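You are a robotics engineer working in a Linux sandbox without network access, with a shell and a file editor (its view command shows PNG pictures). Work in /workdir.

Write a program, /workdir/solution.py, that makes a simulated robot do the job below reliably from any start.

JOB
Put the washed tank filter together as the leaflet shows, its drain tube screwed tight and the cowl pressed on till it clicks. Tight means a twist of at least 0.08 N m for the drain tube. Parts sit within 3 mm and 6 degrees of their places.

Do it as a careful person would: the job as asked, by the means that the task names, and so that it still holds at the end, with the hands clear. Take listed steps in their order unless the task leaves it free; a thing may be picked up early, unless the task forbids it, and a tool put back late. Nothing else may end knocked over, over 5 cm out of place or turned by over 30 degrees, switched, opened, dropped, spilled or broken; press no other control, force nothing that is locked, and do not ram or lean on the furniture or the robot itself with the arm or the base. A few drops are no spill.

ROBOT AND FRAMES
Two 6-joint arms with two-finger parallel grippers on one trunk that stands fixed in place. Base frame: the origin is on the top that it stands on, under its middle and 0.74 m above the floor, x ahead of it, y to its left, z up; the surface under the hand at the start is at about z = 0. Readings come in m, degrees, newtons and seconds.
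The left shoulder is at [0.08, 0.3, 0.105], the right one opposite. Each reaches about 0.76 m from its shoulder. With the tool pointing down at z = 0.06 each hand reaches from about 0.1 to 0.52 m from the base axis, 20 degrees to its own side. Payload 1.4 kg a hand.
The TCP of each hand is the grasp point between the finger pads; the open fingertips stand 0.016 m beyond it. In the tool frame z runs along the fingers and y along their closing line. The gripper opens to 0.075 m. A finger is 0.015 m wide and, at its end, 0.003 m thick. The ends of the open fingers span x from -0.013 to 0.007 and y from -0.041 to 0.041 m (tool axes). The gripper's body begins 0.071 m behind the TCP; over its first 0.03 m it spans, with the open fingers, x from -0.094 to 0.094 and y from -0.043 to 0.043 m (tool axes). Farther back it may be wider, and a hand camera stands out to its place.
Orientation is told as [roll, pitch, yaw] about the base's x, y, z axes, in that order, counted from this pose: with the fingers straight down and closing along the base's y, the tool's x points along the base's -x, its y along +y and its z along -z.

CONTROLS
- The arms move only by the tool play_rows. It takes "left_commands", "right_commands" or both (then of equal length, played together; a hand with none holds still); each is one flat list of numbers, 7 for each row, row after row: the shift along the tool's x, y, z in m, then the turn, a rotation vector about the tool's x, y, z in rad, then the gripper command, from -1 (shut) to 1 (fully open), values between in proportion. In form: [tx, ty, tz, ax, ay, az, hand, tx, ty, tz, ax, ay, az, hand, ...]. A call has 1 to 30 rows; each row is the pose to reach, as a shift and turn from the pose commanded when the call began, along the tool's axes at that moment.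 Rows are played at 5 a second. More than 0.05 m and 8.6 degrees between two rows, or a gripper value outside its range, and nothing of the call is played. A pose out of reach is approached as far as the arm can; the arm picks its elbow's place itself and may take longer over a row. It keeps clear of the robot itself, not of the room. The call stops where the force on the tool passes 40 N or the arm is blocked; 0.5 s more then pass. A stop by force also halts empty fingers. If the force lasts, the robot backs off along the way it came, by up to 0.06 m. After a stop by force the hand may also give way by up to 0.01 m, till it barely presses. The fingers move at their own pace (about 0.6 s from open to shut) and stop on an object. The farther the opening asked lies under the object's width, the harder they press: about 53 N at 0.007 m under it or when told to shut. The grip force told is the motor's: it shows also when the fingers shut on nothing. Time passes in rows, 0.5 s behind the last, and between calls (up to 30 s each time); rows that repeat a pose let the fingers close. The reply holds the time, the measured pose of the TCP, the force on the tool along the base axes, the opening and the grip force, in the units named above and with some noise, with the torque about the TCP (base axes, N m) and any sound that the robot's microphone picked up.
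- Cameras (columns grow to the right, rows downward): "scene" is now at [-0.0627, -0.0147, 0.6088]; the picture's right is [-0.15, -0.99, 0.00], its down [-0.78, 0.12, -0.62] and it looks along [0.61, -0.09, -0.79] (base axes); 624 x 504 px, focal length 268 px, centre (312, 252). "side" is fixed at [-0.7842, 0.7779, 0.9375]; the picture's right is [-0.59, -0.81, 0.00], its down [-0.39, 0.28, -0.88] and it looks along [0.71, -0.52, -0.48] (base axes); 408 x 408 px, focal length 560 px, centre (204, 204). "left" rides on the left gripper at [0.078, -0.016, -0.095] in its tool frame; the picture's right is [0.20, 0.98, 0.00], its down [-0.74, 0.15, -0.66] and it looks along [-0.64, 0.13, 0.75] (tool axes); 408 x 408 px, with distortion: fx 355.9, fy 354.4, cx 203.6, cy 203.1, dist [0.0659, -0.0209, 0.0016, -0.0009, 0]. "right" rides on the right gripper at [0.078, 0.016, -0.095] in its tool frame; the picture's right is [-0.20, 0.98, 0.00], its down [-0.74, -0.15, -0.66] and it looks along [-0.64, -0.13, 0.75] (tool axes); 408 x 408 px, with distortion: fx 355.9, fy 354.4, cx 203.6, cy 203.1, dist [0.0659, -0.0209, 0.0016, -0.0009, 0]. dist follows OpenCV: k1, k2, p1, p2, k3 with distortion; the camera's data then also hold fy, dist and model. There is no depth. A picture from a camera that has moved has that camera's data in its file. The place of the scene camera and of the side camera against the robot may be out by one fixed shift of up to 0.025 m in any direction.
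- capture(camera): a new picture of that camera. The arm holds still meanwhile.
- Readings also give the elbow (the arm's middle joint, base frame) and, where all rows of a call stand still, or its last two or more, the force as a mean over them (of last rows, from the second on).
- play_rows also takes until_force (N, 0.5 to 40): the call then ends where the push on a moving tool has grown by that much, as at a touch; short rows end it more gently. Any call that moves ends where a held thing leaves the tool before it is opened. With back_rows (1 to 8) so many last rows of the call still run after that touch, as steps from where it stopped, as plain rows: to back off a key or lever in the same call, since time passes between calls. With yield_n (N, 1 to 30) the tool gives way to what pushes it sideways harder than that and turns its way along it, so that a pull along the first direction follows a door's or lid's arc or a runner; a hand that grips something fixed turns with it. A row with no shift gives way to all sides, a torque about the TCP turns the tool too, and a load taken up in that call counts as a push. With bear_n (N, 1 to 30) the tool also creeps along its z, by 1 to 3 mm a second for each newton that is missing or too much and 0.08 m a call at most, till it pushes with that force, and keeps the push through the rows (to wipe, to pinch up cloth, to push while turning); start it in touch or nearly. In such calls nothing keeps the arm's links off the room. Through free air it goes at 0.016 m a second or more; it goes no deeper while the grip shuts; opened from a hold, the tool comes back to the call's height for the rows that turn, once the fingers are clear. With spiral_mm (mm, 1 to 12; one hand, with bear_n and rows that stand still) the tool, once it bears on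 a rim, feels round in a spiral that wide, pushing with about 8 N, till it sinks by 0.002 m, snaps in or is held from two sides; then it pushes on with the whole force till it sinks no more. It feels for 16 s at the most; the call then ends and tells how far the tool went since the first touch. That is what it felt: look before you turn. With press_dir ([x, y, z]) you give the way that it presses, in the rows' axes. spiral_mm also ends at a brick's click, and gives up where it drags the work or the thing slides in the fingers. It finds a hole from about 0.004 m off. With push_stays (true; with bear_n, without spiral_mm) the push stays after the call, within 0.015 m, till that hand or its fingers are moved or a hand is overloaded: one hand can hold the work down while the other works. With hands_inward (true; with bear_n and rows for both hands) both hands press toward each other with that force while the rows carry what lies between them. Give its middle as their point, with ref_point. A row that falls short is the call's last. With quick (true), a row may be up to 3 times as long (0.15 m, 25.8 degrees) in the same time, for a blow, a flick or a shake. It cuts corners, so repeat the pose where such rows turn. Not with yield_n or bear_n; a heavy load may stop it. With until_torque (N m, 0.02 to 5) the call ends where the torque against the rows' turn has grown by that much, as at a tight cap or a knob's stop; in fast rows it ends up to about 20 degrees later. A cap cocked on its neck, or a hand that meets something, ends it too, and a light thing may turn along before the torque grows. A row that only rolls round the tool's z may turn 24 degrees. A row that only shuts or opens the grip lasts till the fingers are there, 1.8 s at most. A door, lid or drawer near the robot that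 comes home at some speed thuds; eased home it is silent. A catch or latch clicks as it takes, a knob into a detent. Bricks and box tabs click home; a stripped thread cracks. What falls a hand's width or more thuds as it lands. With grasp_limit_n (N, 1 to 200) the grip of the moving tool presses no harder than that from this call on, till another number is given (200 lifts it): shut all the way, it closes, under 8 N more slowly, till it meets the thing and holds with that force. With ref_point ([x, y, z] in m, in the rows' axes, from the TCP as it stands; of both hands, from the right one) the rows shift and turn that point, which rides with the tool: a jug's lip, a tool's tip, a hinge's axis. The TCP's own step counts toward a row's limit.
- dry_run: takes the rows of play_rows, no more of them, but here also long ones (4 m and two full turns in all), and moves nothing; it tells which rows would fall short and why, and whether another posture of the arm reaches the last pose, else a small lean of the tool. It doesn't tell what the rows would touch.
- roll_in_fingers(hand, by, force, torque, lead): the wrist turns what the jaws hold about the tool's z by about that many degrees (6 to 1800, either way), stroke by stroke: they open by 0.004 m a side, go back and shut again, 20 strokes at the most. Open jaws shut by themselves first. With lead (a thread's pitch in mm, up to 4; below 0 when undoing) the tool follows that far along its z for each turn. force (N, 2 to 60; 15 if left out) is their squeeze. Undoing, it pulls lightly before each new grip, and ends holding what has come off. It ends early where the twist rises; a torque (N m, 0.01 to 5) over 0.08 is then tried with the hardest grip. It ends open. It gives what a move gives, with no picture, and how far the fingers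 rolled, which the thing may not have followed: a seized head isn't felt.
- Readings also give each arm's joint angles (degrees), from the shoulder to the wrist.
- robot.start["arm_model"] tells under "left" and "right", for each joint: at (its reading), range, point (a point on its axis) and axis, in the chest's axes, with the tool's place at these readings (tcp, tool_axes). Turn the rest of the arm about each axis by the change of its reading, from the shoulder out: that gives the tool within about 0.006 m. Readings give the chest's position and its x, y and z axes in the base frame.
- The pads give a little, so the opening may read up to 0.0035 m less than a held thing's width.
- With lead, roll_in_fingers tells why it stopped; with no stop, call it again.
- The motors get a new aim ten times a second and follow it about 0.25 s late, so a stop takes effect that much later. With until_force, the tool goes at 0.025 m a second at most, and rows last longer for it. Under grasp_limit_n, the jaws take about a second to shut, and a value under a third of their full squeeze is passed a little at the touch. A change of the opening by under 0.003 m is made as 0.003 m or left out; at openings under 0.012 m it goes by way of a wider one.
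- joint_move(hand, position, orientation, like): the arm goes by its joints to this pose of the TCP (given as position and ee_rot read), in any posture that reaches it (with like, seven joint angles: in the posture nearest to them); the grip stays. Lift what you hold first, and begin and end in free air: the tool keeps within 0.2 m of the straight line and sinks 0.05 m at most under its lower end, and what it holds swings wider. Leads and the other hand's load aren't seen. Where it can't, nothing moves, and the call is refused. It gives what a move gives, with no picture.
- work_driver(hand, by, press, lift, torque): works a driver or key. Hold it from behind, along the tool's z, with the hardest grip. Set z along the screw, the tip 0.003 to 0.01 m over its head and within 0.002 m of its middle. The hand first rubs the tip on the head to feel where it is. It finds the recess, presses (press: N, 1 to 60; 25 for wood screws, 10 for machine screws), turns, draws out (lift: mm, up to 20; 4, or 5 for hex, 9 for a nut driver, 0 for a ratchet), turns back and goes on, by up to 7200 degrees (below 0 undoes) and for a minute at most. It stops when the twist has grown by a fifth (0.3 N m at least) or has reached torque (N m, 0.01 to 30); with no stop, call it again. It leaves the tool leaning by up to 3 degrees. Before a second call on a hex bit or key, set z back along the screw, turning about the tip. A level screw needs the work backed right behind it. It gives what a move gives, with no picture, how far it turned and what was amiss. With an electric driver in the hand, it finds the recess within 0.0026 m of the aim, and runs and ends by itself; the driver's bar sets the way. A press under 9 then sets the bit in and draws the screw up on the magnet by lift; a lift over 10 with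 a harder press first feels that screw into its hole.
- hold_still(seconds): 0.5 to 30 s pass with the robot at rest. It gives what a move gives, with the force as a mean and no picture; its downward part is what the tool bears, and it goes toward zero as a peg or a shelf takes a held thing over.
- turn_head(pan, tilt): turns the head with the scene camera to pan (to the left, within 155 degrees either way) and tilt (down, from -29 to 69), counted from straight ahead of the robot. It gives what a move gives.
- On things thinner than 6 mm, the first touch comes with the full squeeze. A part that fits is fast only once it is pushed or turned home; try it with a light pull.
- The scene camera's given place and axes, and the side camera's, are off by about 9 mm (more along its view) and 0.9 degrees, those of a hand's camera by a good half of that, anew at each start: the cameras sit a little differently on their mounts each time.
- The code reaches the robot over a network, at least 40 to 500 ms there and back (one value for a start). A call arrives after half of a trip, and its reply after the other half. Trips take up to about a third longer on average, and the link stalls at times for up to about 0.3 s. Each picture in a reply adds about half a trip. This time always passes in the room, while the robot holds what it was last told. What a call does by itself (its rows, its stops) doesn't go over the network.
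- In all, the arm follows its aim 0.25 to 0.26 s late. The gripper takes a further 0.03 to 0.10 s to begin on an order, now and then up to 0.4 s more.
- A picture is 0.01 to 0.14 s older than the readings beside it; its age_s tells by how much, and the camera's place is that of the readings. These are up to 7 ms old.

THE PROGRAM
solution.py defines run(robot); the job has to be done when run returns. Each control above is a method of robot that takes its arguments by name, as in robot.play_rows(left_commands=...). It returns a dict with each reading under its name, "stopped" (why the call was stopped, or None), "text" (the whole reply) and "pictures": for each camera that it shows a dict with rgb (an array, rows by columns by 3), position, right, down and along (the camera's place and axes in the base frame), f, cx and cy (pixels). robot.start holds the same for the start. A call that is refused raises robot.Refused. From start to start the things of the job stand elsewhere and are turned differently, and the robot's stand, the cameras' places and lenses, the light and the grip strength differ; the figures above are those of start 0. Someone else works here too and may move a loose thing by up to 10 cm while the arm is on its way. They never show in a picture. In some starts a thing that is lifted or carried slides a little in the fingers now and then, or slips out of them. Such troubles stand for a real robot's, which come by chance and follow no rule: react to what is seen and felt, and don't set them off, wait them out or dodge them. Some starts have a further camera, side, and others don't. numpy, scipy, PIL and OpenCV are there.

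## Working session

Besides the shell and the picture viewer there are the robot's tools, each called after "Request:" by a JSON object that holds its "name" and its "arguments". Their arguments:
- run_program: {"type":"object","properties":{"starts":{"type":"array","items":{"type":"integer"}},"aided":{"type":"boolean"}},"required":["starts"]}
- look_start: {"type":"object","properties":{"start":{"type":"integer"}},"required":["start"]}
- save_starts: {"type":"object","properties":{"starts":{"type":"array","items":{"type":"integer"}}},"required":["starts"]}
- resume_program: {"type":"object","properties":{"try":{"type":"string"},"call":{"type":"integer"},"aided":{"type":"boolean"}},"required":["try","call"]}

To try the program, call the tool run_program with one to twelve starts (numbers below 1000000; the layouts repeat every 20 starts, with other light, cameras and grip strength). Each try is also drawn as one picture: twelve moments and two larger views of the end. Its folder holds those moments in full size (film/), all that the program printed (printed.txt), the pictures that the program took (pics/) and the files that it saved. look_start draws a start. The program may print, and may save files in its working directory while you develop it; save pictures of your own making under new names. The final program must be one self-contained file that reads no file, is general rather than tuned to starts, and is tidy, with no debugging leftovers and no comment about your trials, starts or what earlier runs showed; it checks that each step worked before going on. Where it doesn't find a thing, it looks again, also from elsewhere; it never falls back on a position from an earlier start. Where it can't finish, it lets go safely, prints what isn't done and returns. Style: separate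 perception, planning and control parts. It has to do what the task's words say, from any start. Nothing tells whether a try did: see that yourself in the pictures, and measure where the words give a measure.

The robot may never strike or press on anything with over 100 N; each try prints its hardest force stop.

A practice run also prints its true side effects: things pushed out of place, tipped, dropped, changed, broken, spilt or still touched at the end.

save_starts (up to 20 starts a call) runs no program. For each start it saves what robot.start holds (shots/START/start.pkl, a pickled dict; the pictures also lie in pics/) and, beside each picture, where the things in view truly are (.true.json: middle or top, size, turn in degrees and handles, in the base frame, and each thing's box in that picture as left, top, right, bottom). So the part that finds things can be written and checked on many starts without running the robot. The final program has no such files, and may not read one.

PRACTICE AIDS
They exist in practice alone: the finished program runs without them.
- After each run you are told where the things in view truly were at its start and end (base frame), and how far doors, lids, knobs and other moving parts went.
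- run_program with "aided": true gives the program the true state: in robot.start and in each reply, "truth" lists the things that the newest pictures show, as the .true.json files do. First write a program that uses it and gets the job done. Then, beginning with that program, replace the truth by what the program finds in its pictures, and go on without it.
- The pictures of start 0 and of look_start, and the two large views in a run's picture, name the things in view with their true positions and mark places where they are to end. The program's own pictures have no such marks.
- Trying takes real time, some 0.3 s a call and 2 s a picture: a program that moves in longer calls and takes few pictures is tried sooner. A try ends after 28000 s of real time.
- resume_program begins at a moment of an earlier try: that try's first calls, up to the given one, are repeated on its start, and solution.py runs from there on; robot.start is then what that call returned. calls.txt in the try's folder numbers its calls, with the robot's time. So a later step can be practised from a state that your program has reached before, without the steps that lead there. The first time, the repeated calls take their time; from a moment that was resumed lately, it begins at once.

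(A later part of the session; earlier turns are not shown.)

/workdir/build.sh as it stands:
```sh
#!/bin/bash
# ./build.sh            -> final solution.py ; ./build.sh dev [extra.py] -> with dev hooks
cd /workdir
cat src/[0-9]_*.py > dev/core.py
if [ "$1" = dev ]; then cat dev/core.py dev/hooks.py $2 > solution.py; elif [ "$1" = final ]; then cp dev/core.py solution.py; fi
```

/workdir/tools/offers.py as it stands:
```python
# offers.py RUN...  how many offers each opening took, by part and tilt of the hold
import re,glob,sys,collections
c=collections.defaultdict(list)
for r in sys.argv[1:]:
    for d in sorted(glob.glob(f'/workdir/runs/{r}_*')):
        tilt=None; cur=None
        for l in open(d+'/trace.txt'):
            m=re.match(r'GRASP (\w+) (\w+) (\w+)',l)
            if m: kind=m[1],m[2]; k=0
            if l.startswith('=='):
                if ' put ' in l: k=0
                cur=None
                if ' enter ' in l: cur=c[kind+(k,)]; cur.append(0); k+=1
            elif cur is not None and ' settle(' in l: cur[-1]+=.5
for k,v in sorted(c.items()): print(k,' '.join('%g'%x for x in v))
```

```bash
cd /workdir && cat src/6_job.py
```

```text
# ======================================================================================
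# The job
# ======================================================================================

class Job:
    """Fits the parts in the leaflet's order; after a setback it finds out how things stand and goes on."""

    # Where (mm from the middle) a part is offered to an opening, in turn, until it goes in.
    OFFERS = ((0, 0, 0), (0, 0, 0), (1.4, 0, 0), (-1.4, 0, 0), (0, 1.4, 0), (0, -1.4, 0))
    TIGHT_TWIST, STOP_TWIST = 0.14, 0.15
    THREAD_ANGLE, SCREWED_HEIGHT = 1080 * DEG, 17.5 * MM
    LONGEST_SLIDE = 22 * MM
    MOST_SETBACKS = 14

    def __init__(self, robot):
        self.troubles = (StepFailed, robot.Refused)
        self.world = World(robot.start)
        self.arms = {hand: Arm(robot, self.world, hand) for hand in HANDS}
        self.scout = Scout(robot, self.world, self.arms)
        self.to_do, self.tried_grasps = list(PUSHES), []
        self.setbacks_in_hand = 0

    def run(self):
        for setbacks in range(self.MOST_SETBACKS):
            try:
                self.recover() if setbacks else self.scout.take_stock()
                for name in ("board", "sump", *self.to_do):
                    if not self.world.knows(name):
                        self.scout.locate(name)
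                while self.to_do:
                    self.fit(self.to_do[0])
                    self.to_do.pop(0)
                break
            except self.troubles as trouble:
                print(f"Setback: {trouble}")
            except ThingLost as trouble:
                print(f"Giving up: {trouble}")
                break
        self.leave()
        print(f"Not done: the {', the '.join(self.to_do)}." if self.to_do else "The tank filter is together.")

    def fit(self, name):
        self.tried_grasps = [grasp for grasp in self.tried_grasps if grasp[0] == name]
        for _ in range(4):
            if not self.is_seated(name):
                self.bring(name)
        if not self.is_seated(name):
            raise StepFailed(f"the {name} doesn't get to its place")
        if name == "seal":
            self.tamp_seal()
        elif name == "tube":
            self.screw_tube()

    def misfit(self, name):
        """A part's frame in that of its seat."""
        return inverse(seat_of(self.world, name).frame) @ self.world.frame(name)

    def is_down(self, name, height=4 * MM):
        miss = self.misfit(name)
        in_place = np.hypot(*miss[:2, 3]) < (4 if name == "seal" else 7) * MM and miss[2, 3] < height and lean_of(miss) < 6 * DEG
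        return in_place and (name != "cowl" or any(arm.heard_click for arm in self.arms.values()))

    def is_seated(self, name):
        return self.world.carriers[name] == "sump" and self.is_down(name)

    # ---- moving a part ----

    def bring(self, name):
        """Takes a part to its seat, or to a rest where it can be grasped better, or back if it hangs by its end."""
        world = self.world
        if not world.holder(name):
            self.scout.look("scene")
            failed = [grasp[1:] for grasp in self.tried_grasps]
            if name in ALIKE_AT_BOTH_ENDS and other_end_is_better(world, name, failed):
                world.swap_ends(name)
            grasp, seat = plan_next_move(world, name, failed)
            origin = self.pick(name, grasp)
            slid = abs(inverse(world.local(name))[2, 3] - grasp.tool[2, 3]) > self.LONGEST_SLIDE
            self.put(name, origin if slid else None if seat.mouths else seat)
        elif self.setbacks_in_hand < 2:
            self.put(name)
        else:
            self.put_aside()
            self.scout.locate(name)

    def pick(self, name, grasp):
        """Grasps and lifts a part. Gives the rest that it came from."""
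        world, scout = self.world, self.scout
        planned = world.frame(name)
        arm = scout.use(grasp.hand)

        def hold():
            return unspun(world.frame(name), planned) @ grasp.tool

        self.tried_grasps.append((name, grasp.hand, hold()))
        arm.open(opening_for(grasp.width))
        arm.travel(backed(hold(), APPROACH))
        scout.watch(arm.hand, [name], least=Eyes.GOOD)
        arm.move(backed(hold(), 14 * MM))
        scout.watch(arm.hand, [name])
        arm.move(hold(), step=4 * MM)
        arm.settle(hold(), across=0.8 * MM)
        scout.watch(arm.hand, [name])
        arm.grasp(grasp.width, grasp.force)
        world.hand_over(name, arm.hand)
        pinched = apply(world.local(name), UP * apply(grasp.tool, [0, 0, FINGERTIP])[2])
        centring = inverse(grasp.tool)[1, 3] - pinched[1]
        world.displace(name, centring * arm.tool[:3, 1])
        world.loosen(name, 1 + abs(centring) / (3 * MM), 1 + abs(centring) / (2 * MM))
        self.setbacks_in_hand = 0
        for each in self.arms.values():
            each.heard_click = False
        scout.look(arm.hand)
        origin = Seat(world.frame(name), [])
        self.lift(name)
        self.check_hold(name)
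        return origin

    def lift(self, name):
        """Raises a held part straight up, till it is out of the stack if it is in it."""
        arm, foot = self.arms[self.world.holder(name)], self.world.frame(name)[:3, 3]
        below = seat_of(self.world, name).mouths[0][:3, 3] - foot
        arm.move_within_reach(raised(arm.tool, max(LIFT, below[2] + HOVER if np.hypot(*below[:2]) < 20 * MM else 0)))

    def check_hold(self, name, *others):
        """Looks how a held part lies in the fingers now, and at other groups of things. Gives their qualities."""
        self.world.jolt(name, 1, 2)
        return self.scout.watch(self.world.holder(name), [name], *others)

    def put(self, name, rest=None):
        """Lowers a held part onto its seat, or onto a rest, and leaves it there."""
        world, scout = self.world, self.scout
        arm = scout.use(world.holder(name))
        opening = opening_for(arm.gap)

        def seat():
            return rest or seat_of(world, name)

        def tool_for(frame):
            return frame @ SPINS[costs.argmin()] @ inverse(world.local(name))

        costs = placing_costs(world, arm.hand, name, world.local(name), opening, seat())
        if not np.isfinite(costs.min()):
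            raise StepFailed(f"the {name} can't be put in as it is held")
        arm.travel(tool_for(raised([*seat().mouths, seat().frame][0], HOVER)))
        scout.watch("scene", world.stack())
        in_view = self.check_hold(name, world.stack())
        if not rest and in_view.keys().isdisjoint(world.stack()):
            scout.attend(arm.hand, world.middle(world.topmost() or "sump"), tool_for(seat().frame))
        for index in range(len(seat().mouths))[-2:]:
            self.enter(name, index, tool_for)
        arm.move(tool_for(seat().frame), step=5 * MM, free=False)
        for force in (2,) if rest else PUSHES[name]:
            arm.press(tool_for(seat().frame), force)
            world.displace(name, UP * max(0, seat().frame[2, 3] - world.frame(name)[2, 3] - 2 * MM))
            world.jolt(name, 1, 2)
            scout.look(arm.hand)
            if self.is_down(name, 2 * MM):
                break
        if not rest and not self.is_down(name):
            raise StepFailed(f"the {name} doesn't go home")
        world.hand_over(name, None if rest else "sump")
        arm.open(opening)
        world.loosen(name, [1, 1, 2], [1.5, 1.5, 0])
        arm.move_within_reach(backed(arm.tool, APPROACH))
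        scout.watch(arm.hand, [name])

    def enter(self, name, index, tool_for):
        """Lines a held part's foot up with one of the openings over its seat, and feels it in."""
        world = self.world
        arm = self.arms[world.holder(name)]

        def mouth():
            return seat_of(world, name).mouths[index]

        depth = min(9 * MM, mouth()[2, 3] - seat_of(world, name).frame[2, 3])
        for offer in np.array(self.OFFERS) * MM:
            arm.move(tool_for(shifted(mouth(), offer + 5 * MM * UP)), step=5 * MM)
            for _ in range(2):
                self.scout.watch(arm.hand, [name], world.stack())
                arm.settle(tool_for(shifted(mouth(), offer + 2.5 * MM * UP)), world.local(name)[:3, 3])
            arm.move(tool_for(shifted(mouth(), offer - depth * UP)), step=3 * MM, free=False)
            self.check_hold(name)
            if world.frame(name)[2, 3] - mouth()[2, 3] < min(5.5 * MM, depth / 2 + 3 * MM) - depth:
                return
        raise StepFailed(f"the {name} doesn't go into its opening")

    # ---- making a part fast ----

    def tamp_seal(self):
        """Presses the seal down its groove with both fingertips, crosswise, till it lies low both ways.

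        A seal that is caught on the rim gives way all at once, so the full push is kept until it is nearly down.
        """
        world, scout, tool, low = self.world, self.scout, None, 0

        def over(height):
            return level(world, "sump", height) @ tool

        for light_push in (6, 6, 10, 10, 14, 14):
            hand, tool = plan_tamping(world, tool)
            arm = scout.use(hand)
            arm.open(SEAL_TOP.width * MM)
            arm.travel(over(40))
            scout.watch(hand, world.stack())
            arm.move(over(20))
            scout.watch(hand, world.stack())
            arm.settle(over(19))
            world.forget("seal")
            arm.move(over(4), step=4 * MM, free=False)
            for force in (light_push, 18, SEAL_TOP.force):
                arm.press(over(0), force)
                height = arm.fingertips[2] - world.frame("sump")[2, 3]
                if height > (30 if force == light_push else 27) * MM:
                    break
            arm.move(over(40))
            if height < 16 * MM:
                raise StepFailed("the seal is not in its groove")
            low = low + 1 if height < 25 * MM else 0
            if low == 2:
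                return
        raise StepFailed("the seal doesn't go down")

    def screw_tube(self):
        """Turns the tube by its knurl, stroke by stroke, till it is down and bears the twist."""
        world, scout = self.world, self.scout
        hand, tool, angle = plan_strokes(world)
        arm, force, turned = scout.use(hand), KNURL.force, 0.0

        def ready():
            return level(world, "sump", 0) @ tool

        def is_low():
            return world.local("tube")[2, 3] < self.SCREWED_HEIGHT

        arm.open(FULL_GAP)
        arm.travel(backed(ready(), APPROACH))
        scout.watch(hand, world.stack())
        arm.move(backed(ready(), 14 * MM))
        scout.watch(hand, world.stack())
        arm.move(ready())
        for _ in range(int(2.5 * self.THREAD_ANGLE / angle)):
            push = 2 if is_low() or turned < self.THREAD_ANGLE * 0.7 else 6
            stopped = not self.stroke(arm, tool, angle / 2, -angle / 2, force, push, until_torque=self.STOP_TWIST)[0]
            turned += 0 if stopped else angle
            if is_low() and (stopped or turned > 1.2 * self.THREAD_ANGLE):
                if self.nip(arm, tool, force) > self.TIGHT_TWIST:
                    arm.move_within_reach(backed(arm.tool, APPROACH))
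                    return
                force = min(force + 3, 2 * KNURL.force)
            elif stopped:
                self.stroke(arm, tool, -angle / 2, angle / 2, force, 2)
        raise StepFailed("the tube doesn't get tight")

    def stroke(self, arm, tool, start, end, force, push, **options):
        """Turns the tube from one angle to another and lets go under load. Gives whether it got there, and the twist."""
        axis = level(self.world, "sump", 0)
        arm.swing(axis, tool, start)
        arm.settle(axis @ spun(start) @ tool, across=0.8 * MM)
        arm.grasp(KNURL.width * MM, force)
        arrived, twist = arm.swing(axis, tool, end, push, **options), arm.twist
        arm.open(opening_for(KNURL.width * MM))
        self.world.loosen("tube", [0.3, 0.3, 1.5], [0.5, 0.5, 0])
        self.scout.watch(arm.hand, self.world.stack())
        return arrived, twist

    def nip(self, arm, tool, force):
        """A short turn in which the fingers slip on a tight tube. Gives its twist beyond that of the same turn in the air."""
        for angle in (15 * DEG, -15 * DEG):
            arm.swing(level(self.world, "sump", 0), tool, angle)
        idle = arm.twist
        return self.stroke(arm, tool, 15 * DEG, -15 * DEG, force, 2)[1] - idle

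    # ---- setbacks and the end ----

    def withdraw(self):
        """Gets the hands clear of what they are in or on. A part that has slipped out counts as lost."""
        for hand, arm in self.arms.items():
            for name in self.world.carried(hand) if arm.pinch is None else ():
                self.world.forget(name)
            if self.scout.is_parked(hand):
                continue
            if self.world.carried(hand):
                self.lift(*self.world.carried(hand))
            else:
                arm.open(opening_for(arm.gap) if arm.grip < -0.99 and arm.gap > 3 * MM else arm.gap)
                with contextlib.suppress(StepFailed):
                    arm.move_within_reach(backed(arm.tool, APPROACH))

    def recover(self):
        """Finds out how things stand; what has been knocked off the stack is to be done again."""
        world, scout = self.world, self.scout
        self.setbacks_in_hand += 1
        self.withdraw()
        qualities = scout.overview()
        for arm in self.arms.values():
            if arm.gap < 3 * MM:
                arm.open(FULL_GAP)
        for name in ("board", "sump"):
            if not world.knows(name) or qualities.get(name, 1) <= Eyes.GOOD:
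                scout.locate(name)
        fitted = [name for name in PUSHES if name not in self.to_do and world.knows(name)]
        qualities = scout.view(world.middle(fitted[-1]), 0.25) if fitted else {}
        for name in fitted:
            if qualities.get(name, 1) < Eyes.GONE:
                scout.locate(name)
                if not self.is_seated(name):
                    self.to_do = list(PUSHES)[list(PUSHES).index(name):]
                    break
        if not world.holder(self.to_do[0]):
            astray = [name for name in self.to_do[1:] if scout.close_qualities.get(name, 1) < Eyes.NO_TRACE]
            for name in (*astray, self.to_do[0]):
                scout.locate(name)

    def put_aside(self):
        """Sets what is held down by feel, for the way it lies in the fingers may not be known well."""
        for hand, arm in self.arms.items():
            for name in self.world.carried(hand):
                tool = plan_rest(self.world, name, opening_for(arm.gap))
                self.scout.use(hand).travel(raised(tool, HOVER))
                arm.move(raised(tool, -2 * MM), step=4 * MM, free=False)
                arm.open(opening_for(arm.gap))
                self.world.forget(name)
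                arm.move_within_reach(backed(arm.tool, APPROACH))

    def leave(self):
        """Puts down what is still held and takes the hands away, each as far as it can be done."""
        steps = [self.withdraw, self.put_aside] if self.to_do else []
        for step in (*steps, lambda: self.scout.park(*HANDS)):
            try:
                step()
            except self.troubles as trouble:
                print(f"Setback: {trouble}")


def run(robot):
    Job(robot).run()
```

```bash
cd /workdir && ./build.sh dev && cat tools/t_stock.py && (timeout 500 python tools/t_stock.py 0 040 > /tmp/st0.txt 2>&1 & timeout 500 python tools/t_stock.py 1 040 > /tmp/st1.txt 2>&1; wait); cut -c1-220 /tmp/st0.txt /tmp/st1.txt
```

```text
# replays the first overview of past runs and compares with where the things were when first seen close (part/parts first)
exec(open('/workdir/tools/ld.py').read())
import sys,glob,json
DBG['quiet']=True
os.chdir('/tmp')
FITS=[]; Q={}
_od=Eyes._odds; _me=Matcher.merit; _find=Eyes.find
def od(self,name,frame,stance):
    o=_od(self,name,frame,stance); s=sys._getframe(1).f_locals['sighting']; FITS.append((name,frame,o*_me(s),s.quality)); return o
Eyes._odds=od
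def find(self,p,name,*a,**k):
    Q[name]=_find(self,p,name,*a,**k); return Q[name]
Eyes.find=find
class R:
    def capture(s,camera): return dict(pictures={camera:s.pic})
    def turn_head(s,**k): pass
k,K=map(int,sys.argv[1].split('/'))
for r in [r for pat in sys.argv[2:] for r in sorted(glob.glob(f'/workdir/runs/{pat}*'))][k::K]:
    if not os.path.exists(r+'/w004.pkl'): continue
    before,cam,pic=pickle.load(open(r+'/w004.pkl','rb'))
    if cam!='scene' or before['carriers']: continue
    w=thaw(before); rb=R(); rb.pic=pic; rb.start=dict(pictures={h:None for h in HANDS})
    for h in HANDS:
        if (h,'sag') not in w.filter.blocks: w.filter.put((h,'sag'),np.zeros(3),np.eye(3)*1e-8)
    sc=Scout(rb,w,{}); sc.park=lambda *a:None; sc.eyes.calibrate=lambda *a:None
    sc._read=lambda c: setattr(sc,'picture',sc.eyes.open(c,pic))
    FITS.clear(); t=time.process_time(); sc.take_stock(); out=[]
    for n in THINGS:
        fs=[f[1:] for f in FITS if f[0]==n]
        if not fs: out.append(f'{n} NOFIT'); continue
        own=max(fs,key=lambda f:f[1]); riv=max([f for f in fs if np.linalg.norm((f[0]-own[0])[:3,3])>=.03],key=lambda f:f[1],default=(0,0,0))
        p=(inverse(w.frame('board'))@own[0])[:2,3]*1e3
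        out.append(f'{n}{"" if w.knows(n) else " MISSING"} ({p[0]:.0f},{p[1]:.0f}) q{own[2]:.2f}/{riv[2]:.2f}' if n in('mesh','tube') or riv[1]>.75*own[1] or not w.knows(n) else '')
    print(r.split('/')[-1],' '.join(filter(None,out)),'%.0fs'%(time.process_time()-t),flush=True)
Traceback (most recent call last):
  File "/workdir/tools/t_stock.py", line 17, in <module>
    k,K=map(int,sys.argv[1].split('/'))
    ^^^
ValueError: not enough values to unpack (expected 2, got 1)
Traceback (most recent call last):
  File "/workdir/tools/t_stock.py", line 17, in <module>
    k,K=map(int,sys.argv[1].split('/'))
    ^^^
ValueError: not enough values to unpack (expected 2, got 1)
```

```bash
cd /workdir && (timeout 500 python tools/t_stock.py 0/2 040 > /tmp/st0.txt 2>&1 & timeout 500 python tools/t_stock.py 1/2 040 > /tmp/st1.txt 2>&1; wait); cut -c1-220 /tmp/st0.txt /tmp/st1.txt
```

```text
040_start138 mesh MISSING (44,-55) q0.40/0.25 tube (64,11) q0.83/0.53 18s
040_start152 mesh (34,-67) q0.42/0.32 tube (9,124) q0.61/0.57 19s
040_start159 mesh (49,-53) q0.41/0.35 tube (-9,135) q0.72/0.50 19s
040_start161 mesh (50,-52) q0.57/0.29 tube (37,-6) q0.81/0.53 17s
040_start169 mesh (49,-53) q0.56/0.23 tube (54,62) q0.61/0.00 13s
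040_start174 mesh (46,-68) q0.51/0.31 tube (57,62) q0.65/0.00 14s
040_start148 mesh (48,-53) q0.50/0.42 tube (54,62) q0.62/0.00 14s
040_start153 mesh (49,-53) q0.41/0.23 tube (2,80) q0.74/0.49 18s
040_start160 mesh (50,-53) q0.55/0.24 tube (54,62) q0.60/0.00 15s
040_start167 mesh (60,-55) q0.57/0.28 tube (110,-11) q0.76/0.42 19s
040_start170 mesh (38,-67) q0.55/0.31 tube (54,62) q0.60/0.00 14s
040_start176 mesh (49,-53) q0.47/0.32 tube (-2,47) q0.65/0.47 17s
```

Request:
{"name": "run_program", "arguments": {"starts": [138,148,152,180,181,182,183,185,187,189,193,199]}}

```text
start 138: the program ran to its end; ended at 550 s after 306 calls; force stops 0; side effects: none; picture: runs/041_start138/film.png
truly, at the start (base frame, m): 
truly, at the end (base frame, m): 
#270 == #270 nip -> 0.22
#306 The tank filter is together.
#306 == end #306 looks 100  613s
basket [0.0, 0.4, 51.9] cowl [2.0, -0.1, 140.2] mesh [0.5, 0.4, 21.8] tube [-0.1, 0.1, 14.3]

start 148: the program ran to its end; ended at 649 s after 344 calls; force stops 0; side effects: none; picture: runs/041_start148/film.png
truly, at the start (base frame, m): 
truly, at the end (base frame, m): 
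#14 Setback: the seal is not where it was
#309 == #309 nip -> 0.15
#344 The tank filter is together.
#344 == end #344 looks 112  691s
basket [-0.4, 0.4, 53.7] cowl [0.5, 0.2, 142.0] mesh [0.1, 0.2, 23.4] tube [-2.3, 1.2, 18.1]

start 152: the program ran to its end; ended at 634 s after 334 calls; force stops 0; side effects: none; picture: runs/041_start152/film.png
truly, at the start (base frame, m): 
truly, at the end (base frame, m): 
#297 == #297 nip -> 0.16000000000000003
#334 The tank filter is together.
#334 == end #334 looks 108  714s
basket [0.6, 0.7, 52.1] cowl [1.4, -0.5, 140.5] mesh [-1.1, 0.4, 22.6] tube [-0.9, 0.6, 16.7]

start 180: the program ran to its end; ended at 625 s after 298 calls; force stops 0; side effects: none; picture: runs/041_start180/film.png
truly, at the start (base frame, m): 
truly, at the end (base frame, m): 
#263 == #263 nip -> 0.21000000000000002
#298 The tank filter is together.
#298 == end #298 looks 98  678s
basket [0.4, 0.6, 52.8] cowl [1.1, 1.3, 141.6] mesh [-0.1, -0.5, 23.6] tube [-1.0, 1.5, 17.2]

start 181: the program ran to its end; ended at 894 s after 429 calls; force stops 0; side effects: none; picture: runs/041_start181/film.png
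truly, at the start (base frame, m): 
truly, at the end (base frame, m): 
#87 Setback: the part slipped out of the fingers
#180 Setback: the part slipped out of the fingers
#282 Setback: something holds the right hand back
#391 == #391 nip -> 0.16999999999999998
#429 The tank filter is together.
#429 == end #429 looks 136  947s
basket [-0.8, -0.2, 51.7] cowl [1.6, 2.1, 140.4] mesh [0.3, -0.3, 22.1] tube [0.3, 0.5, 15.6]

start 182: the program ran to its end; ended at 684 s after 349 calls; force stops 0; side effects: none; picture: runs/041_start182/film.png
truly, at the start (base frame, m): 
truly, at the end (base frame, m): 
#150 Setback: the part slipped out of the fingers
#313 == #313 nip -> 0.27
#349 The tank filter is together.
#349 == end #349 looks 114  776s
basket [0.6, -0.5, 53.1] cowl [1.0, -0.2, 141.6] mesh [-0.2, -0.0, 25.2] tube [-0.4, 0.5, 15.4]

start 183: the program ran to its end; ended at 635 s after 348 calls; force stops 0; side effects: none; picture: runs/041_start183/film.png
truly, at the start (base frame, m): 
truly, at the end (base frame, m): 
#23 Setback: the part slipped out of the fingers
#96 Setback: the mesh is not where it was
#311 == #311 nip -> 0.27
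#348 The tank filter is together.
#348 == end #348 looks 115  707s
basket [0.5, 0.2, 51.9] cowl [1.3, 0.0, 140.5] mesh [1.3, 1.6, 23.5] tube [-0.2, 0.1, 16.6]

start 185: the program ran to its end; ended at 621 s after 286 calls; force stops 0; side effects: none; picture: runs/041_start185/film.png
truly, at the start (base frame, m): 
truly, at the end (base frame, m): 
#250 == #250 nip -> 0.28
#286 The tank filter is together.
#286 == end #286 looks 88  656s
basket [-0.9, 0.2, 52.2] cowl [-0.4, 0.3, 140.8] mesh [-2.9, -0.0, 24.1] tube [-1.9, 0.1, 17.2]

start 187: the program ran to its end; ended at 550 s after 338 calls; force stops 0; side effects: none; picture: runs/041_start187/film.png
truly, at the start (base frame, m): 
truly, at the end (base frame, m): 
#300 == #300 nip -> 0.16999999999999998
#338 The tank filter is together.
#338 == end #338 looks 110  669s
basket [-0.3, -0.5, 51.9] cowl [2.1, -0.3, 140.1] mesh [0.9, 1.0, 22.4] tube [2.2, -0.7, 15.6]

start 189: the program ran to its end; ended at 687 s after 332 calls; force stops 0; side effects: none; picture: runs/041_start189/film.png
truly, at the start (base frame, m): 
truly, at the end (base frame, m): 
#117 Setback: the basket is not where it was
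#299 == #299 nip -> 0.23
#332 The tank filter is together.
#332 == end #332 looks 106  716s
basket [0.9, -0.3, 52.4] cowl [1.1, -0.1, 141.0] mesh [-1.2, 0.7, 23.0] tube [-1.0, 0.5, 16.9]

start 193: the program ran to its end; ended at 905 s after 516 calls; force stops 0; side effects: none; picture: runs/041_start193/film.png
truly, at the start (base frame, m): 
truly, at the end (base frame, m): 
#235 Setback: something holds the right hand back
#288 Setback: the tube doesn't go home
#319 Setback: the part slipped out of the fingers
#467 == #467 nip -> 0.12
#481 == #481 nip -> 0.31
#516 The tank filter is together.
#516 == end #516 looks 181  978s
basket [-0.7, -1.0, 51.6] cowl [2.3, -0.5, 139.9] mesh [-1.2, 0.7, 22.4] tube [-0.3, -0.1, 13.8]

start 199: the program ran to its end; ended at 674 s after 404 calls; force stops 0; side effects: none; picture: runs/041_start199/film.png
truly, at the start (base frame, m): 
truly, at the end (base frame, m): 
#369 == #369 nip -> 0.39
#404 The tank filter is together.
#404 == end #404 looks 138  759s
basket [1.2, -0.2, 51.7] cowl [0.8, -0.1, 140.3] mesh [1.1, 1.5, 22.6] tube [-0.1, -0.1, 16.3]
```

```bash
cd /workdir && cat tools/ends.py && python tools/ends.py 041 && python tools/offers.py 041 | cut -c1-200
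```

```text
# ends.py RUN... : last hand view and last film frame of each try -> /tmp/s.png
import cv2,numpy as np,sys,glob,os
ims=[]
for a in sys.argv[1:]:
  for r in sorted(glob.glob(f'/workdir/runs/{a}*')):
    hs=sorted([f for f in glob.glob(r+'/pics/*.png') if f.endswith(('left.png','right.png'))],key=lambda f:int(os.path.basename(f).split('_')[0]))
    h=cv2.resize(cv2.imread(hs[-1]),(290,290),interpolation=cv2.INTER_AREA)[::-1,::-1]
    s=cv2.imread(sorted(glob.glob(r+'/film/*.png'))[-1]); H,W=s.shape[:2]; s=cv2.resize(s[int(.17*H):int(.65*H),int(W/2-.26*H):int(W/2+.22*H)],(290,290),interpolation=cv2.INTER_CUBIC)
    im=np.ascontiguousarray(np.hstack([s,h])); cv2.putText(im,r.split('/')[-1],(4,284),0,.55,(0,0,255),2); ims.append(im)
while len(ims)%3: ims.append(ims[0]*0)
cv2.imwrite('/tmp/s.png',np.vstack([np.hstack(ims[i:i+3]) for i in range(0,len(ims),3)]))
('basket', 'upright', 0) 1 1 1 1 1 1 1 1 1 1 1 1
('cowl', 'upright', 0) 1 1 1 1 1 1 1 1 1 1 1 1
('mesh', 'upright', 0) 1 1 1 1 1 1 1 1 1 1 1 1
('seal', 'upright', 0) 1 1 1 1 1 1 1 1 1 1 1 1
('tube', 'lying', 0) 1 1 3 1 1 1 1 2 1
('tube', 'lying', 1) 1 1 0 1 1 3 1 1 4
('tube', 'upright', 0) 1 1 1 1 1 1
('tube', 'upright', 1) 2 1 1 1 1 1
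```

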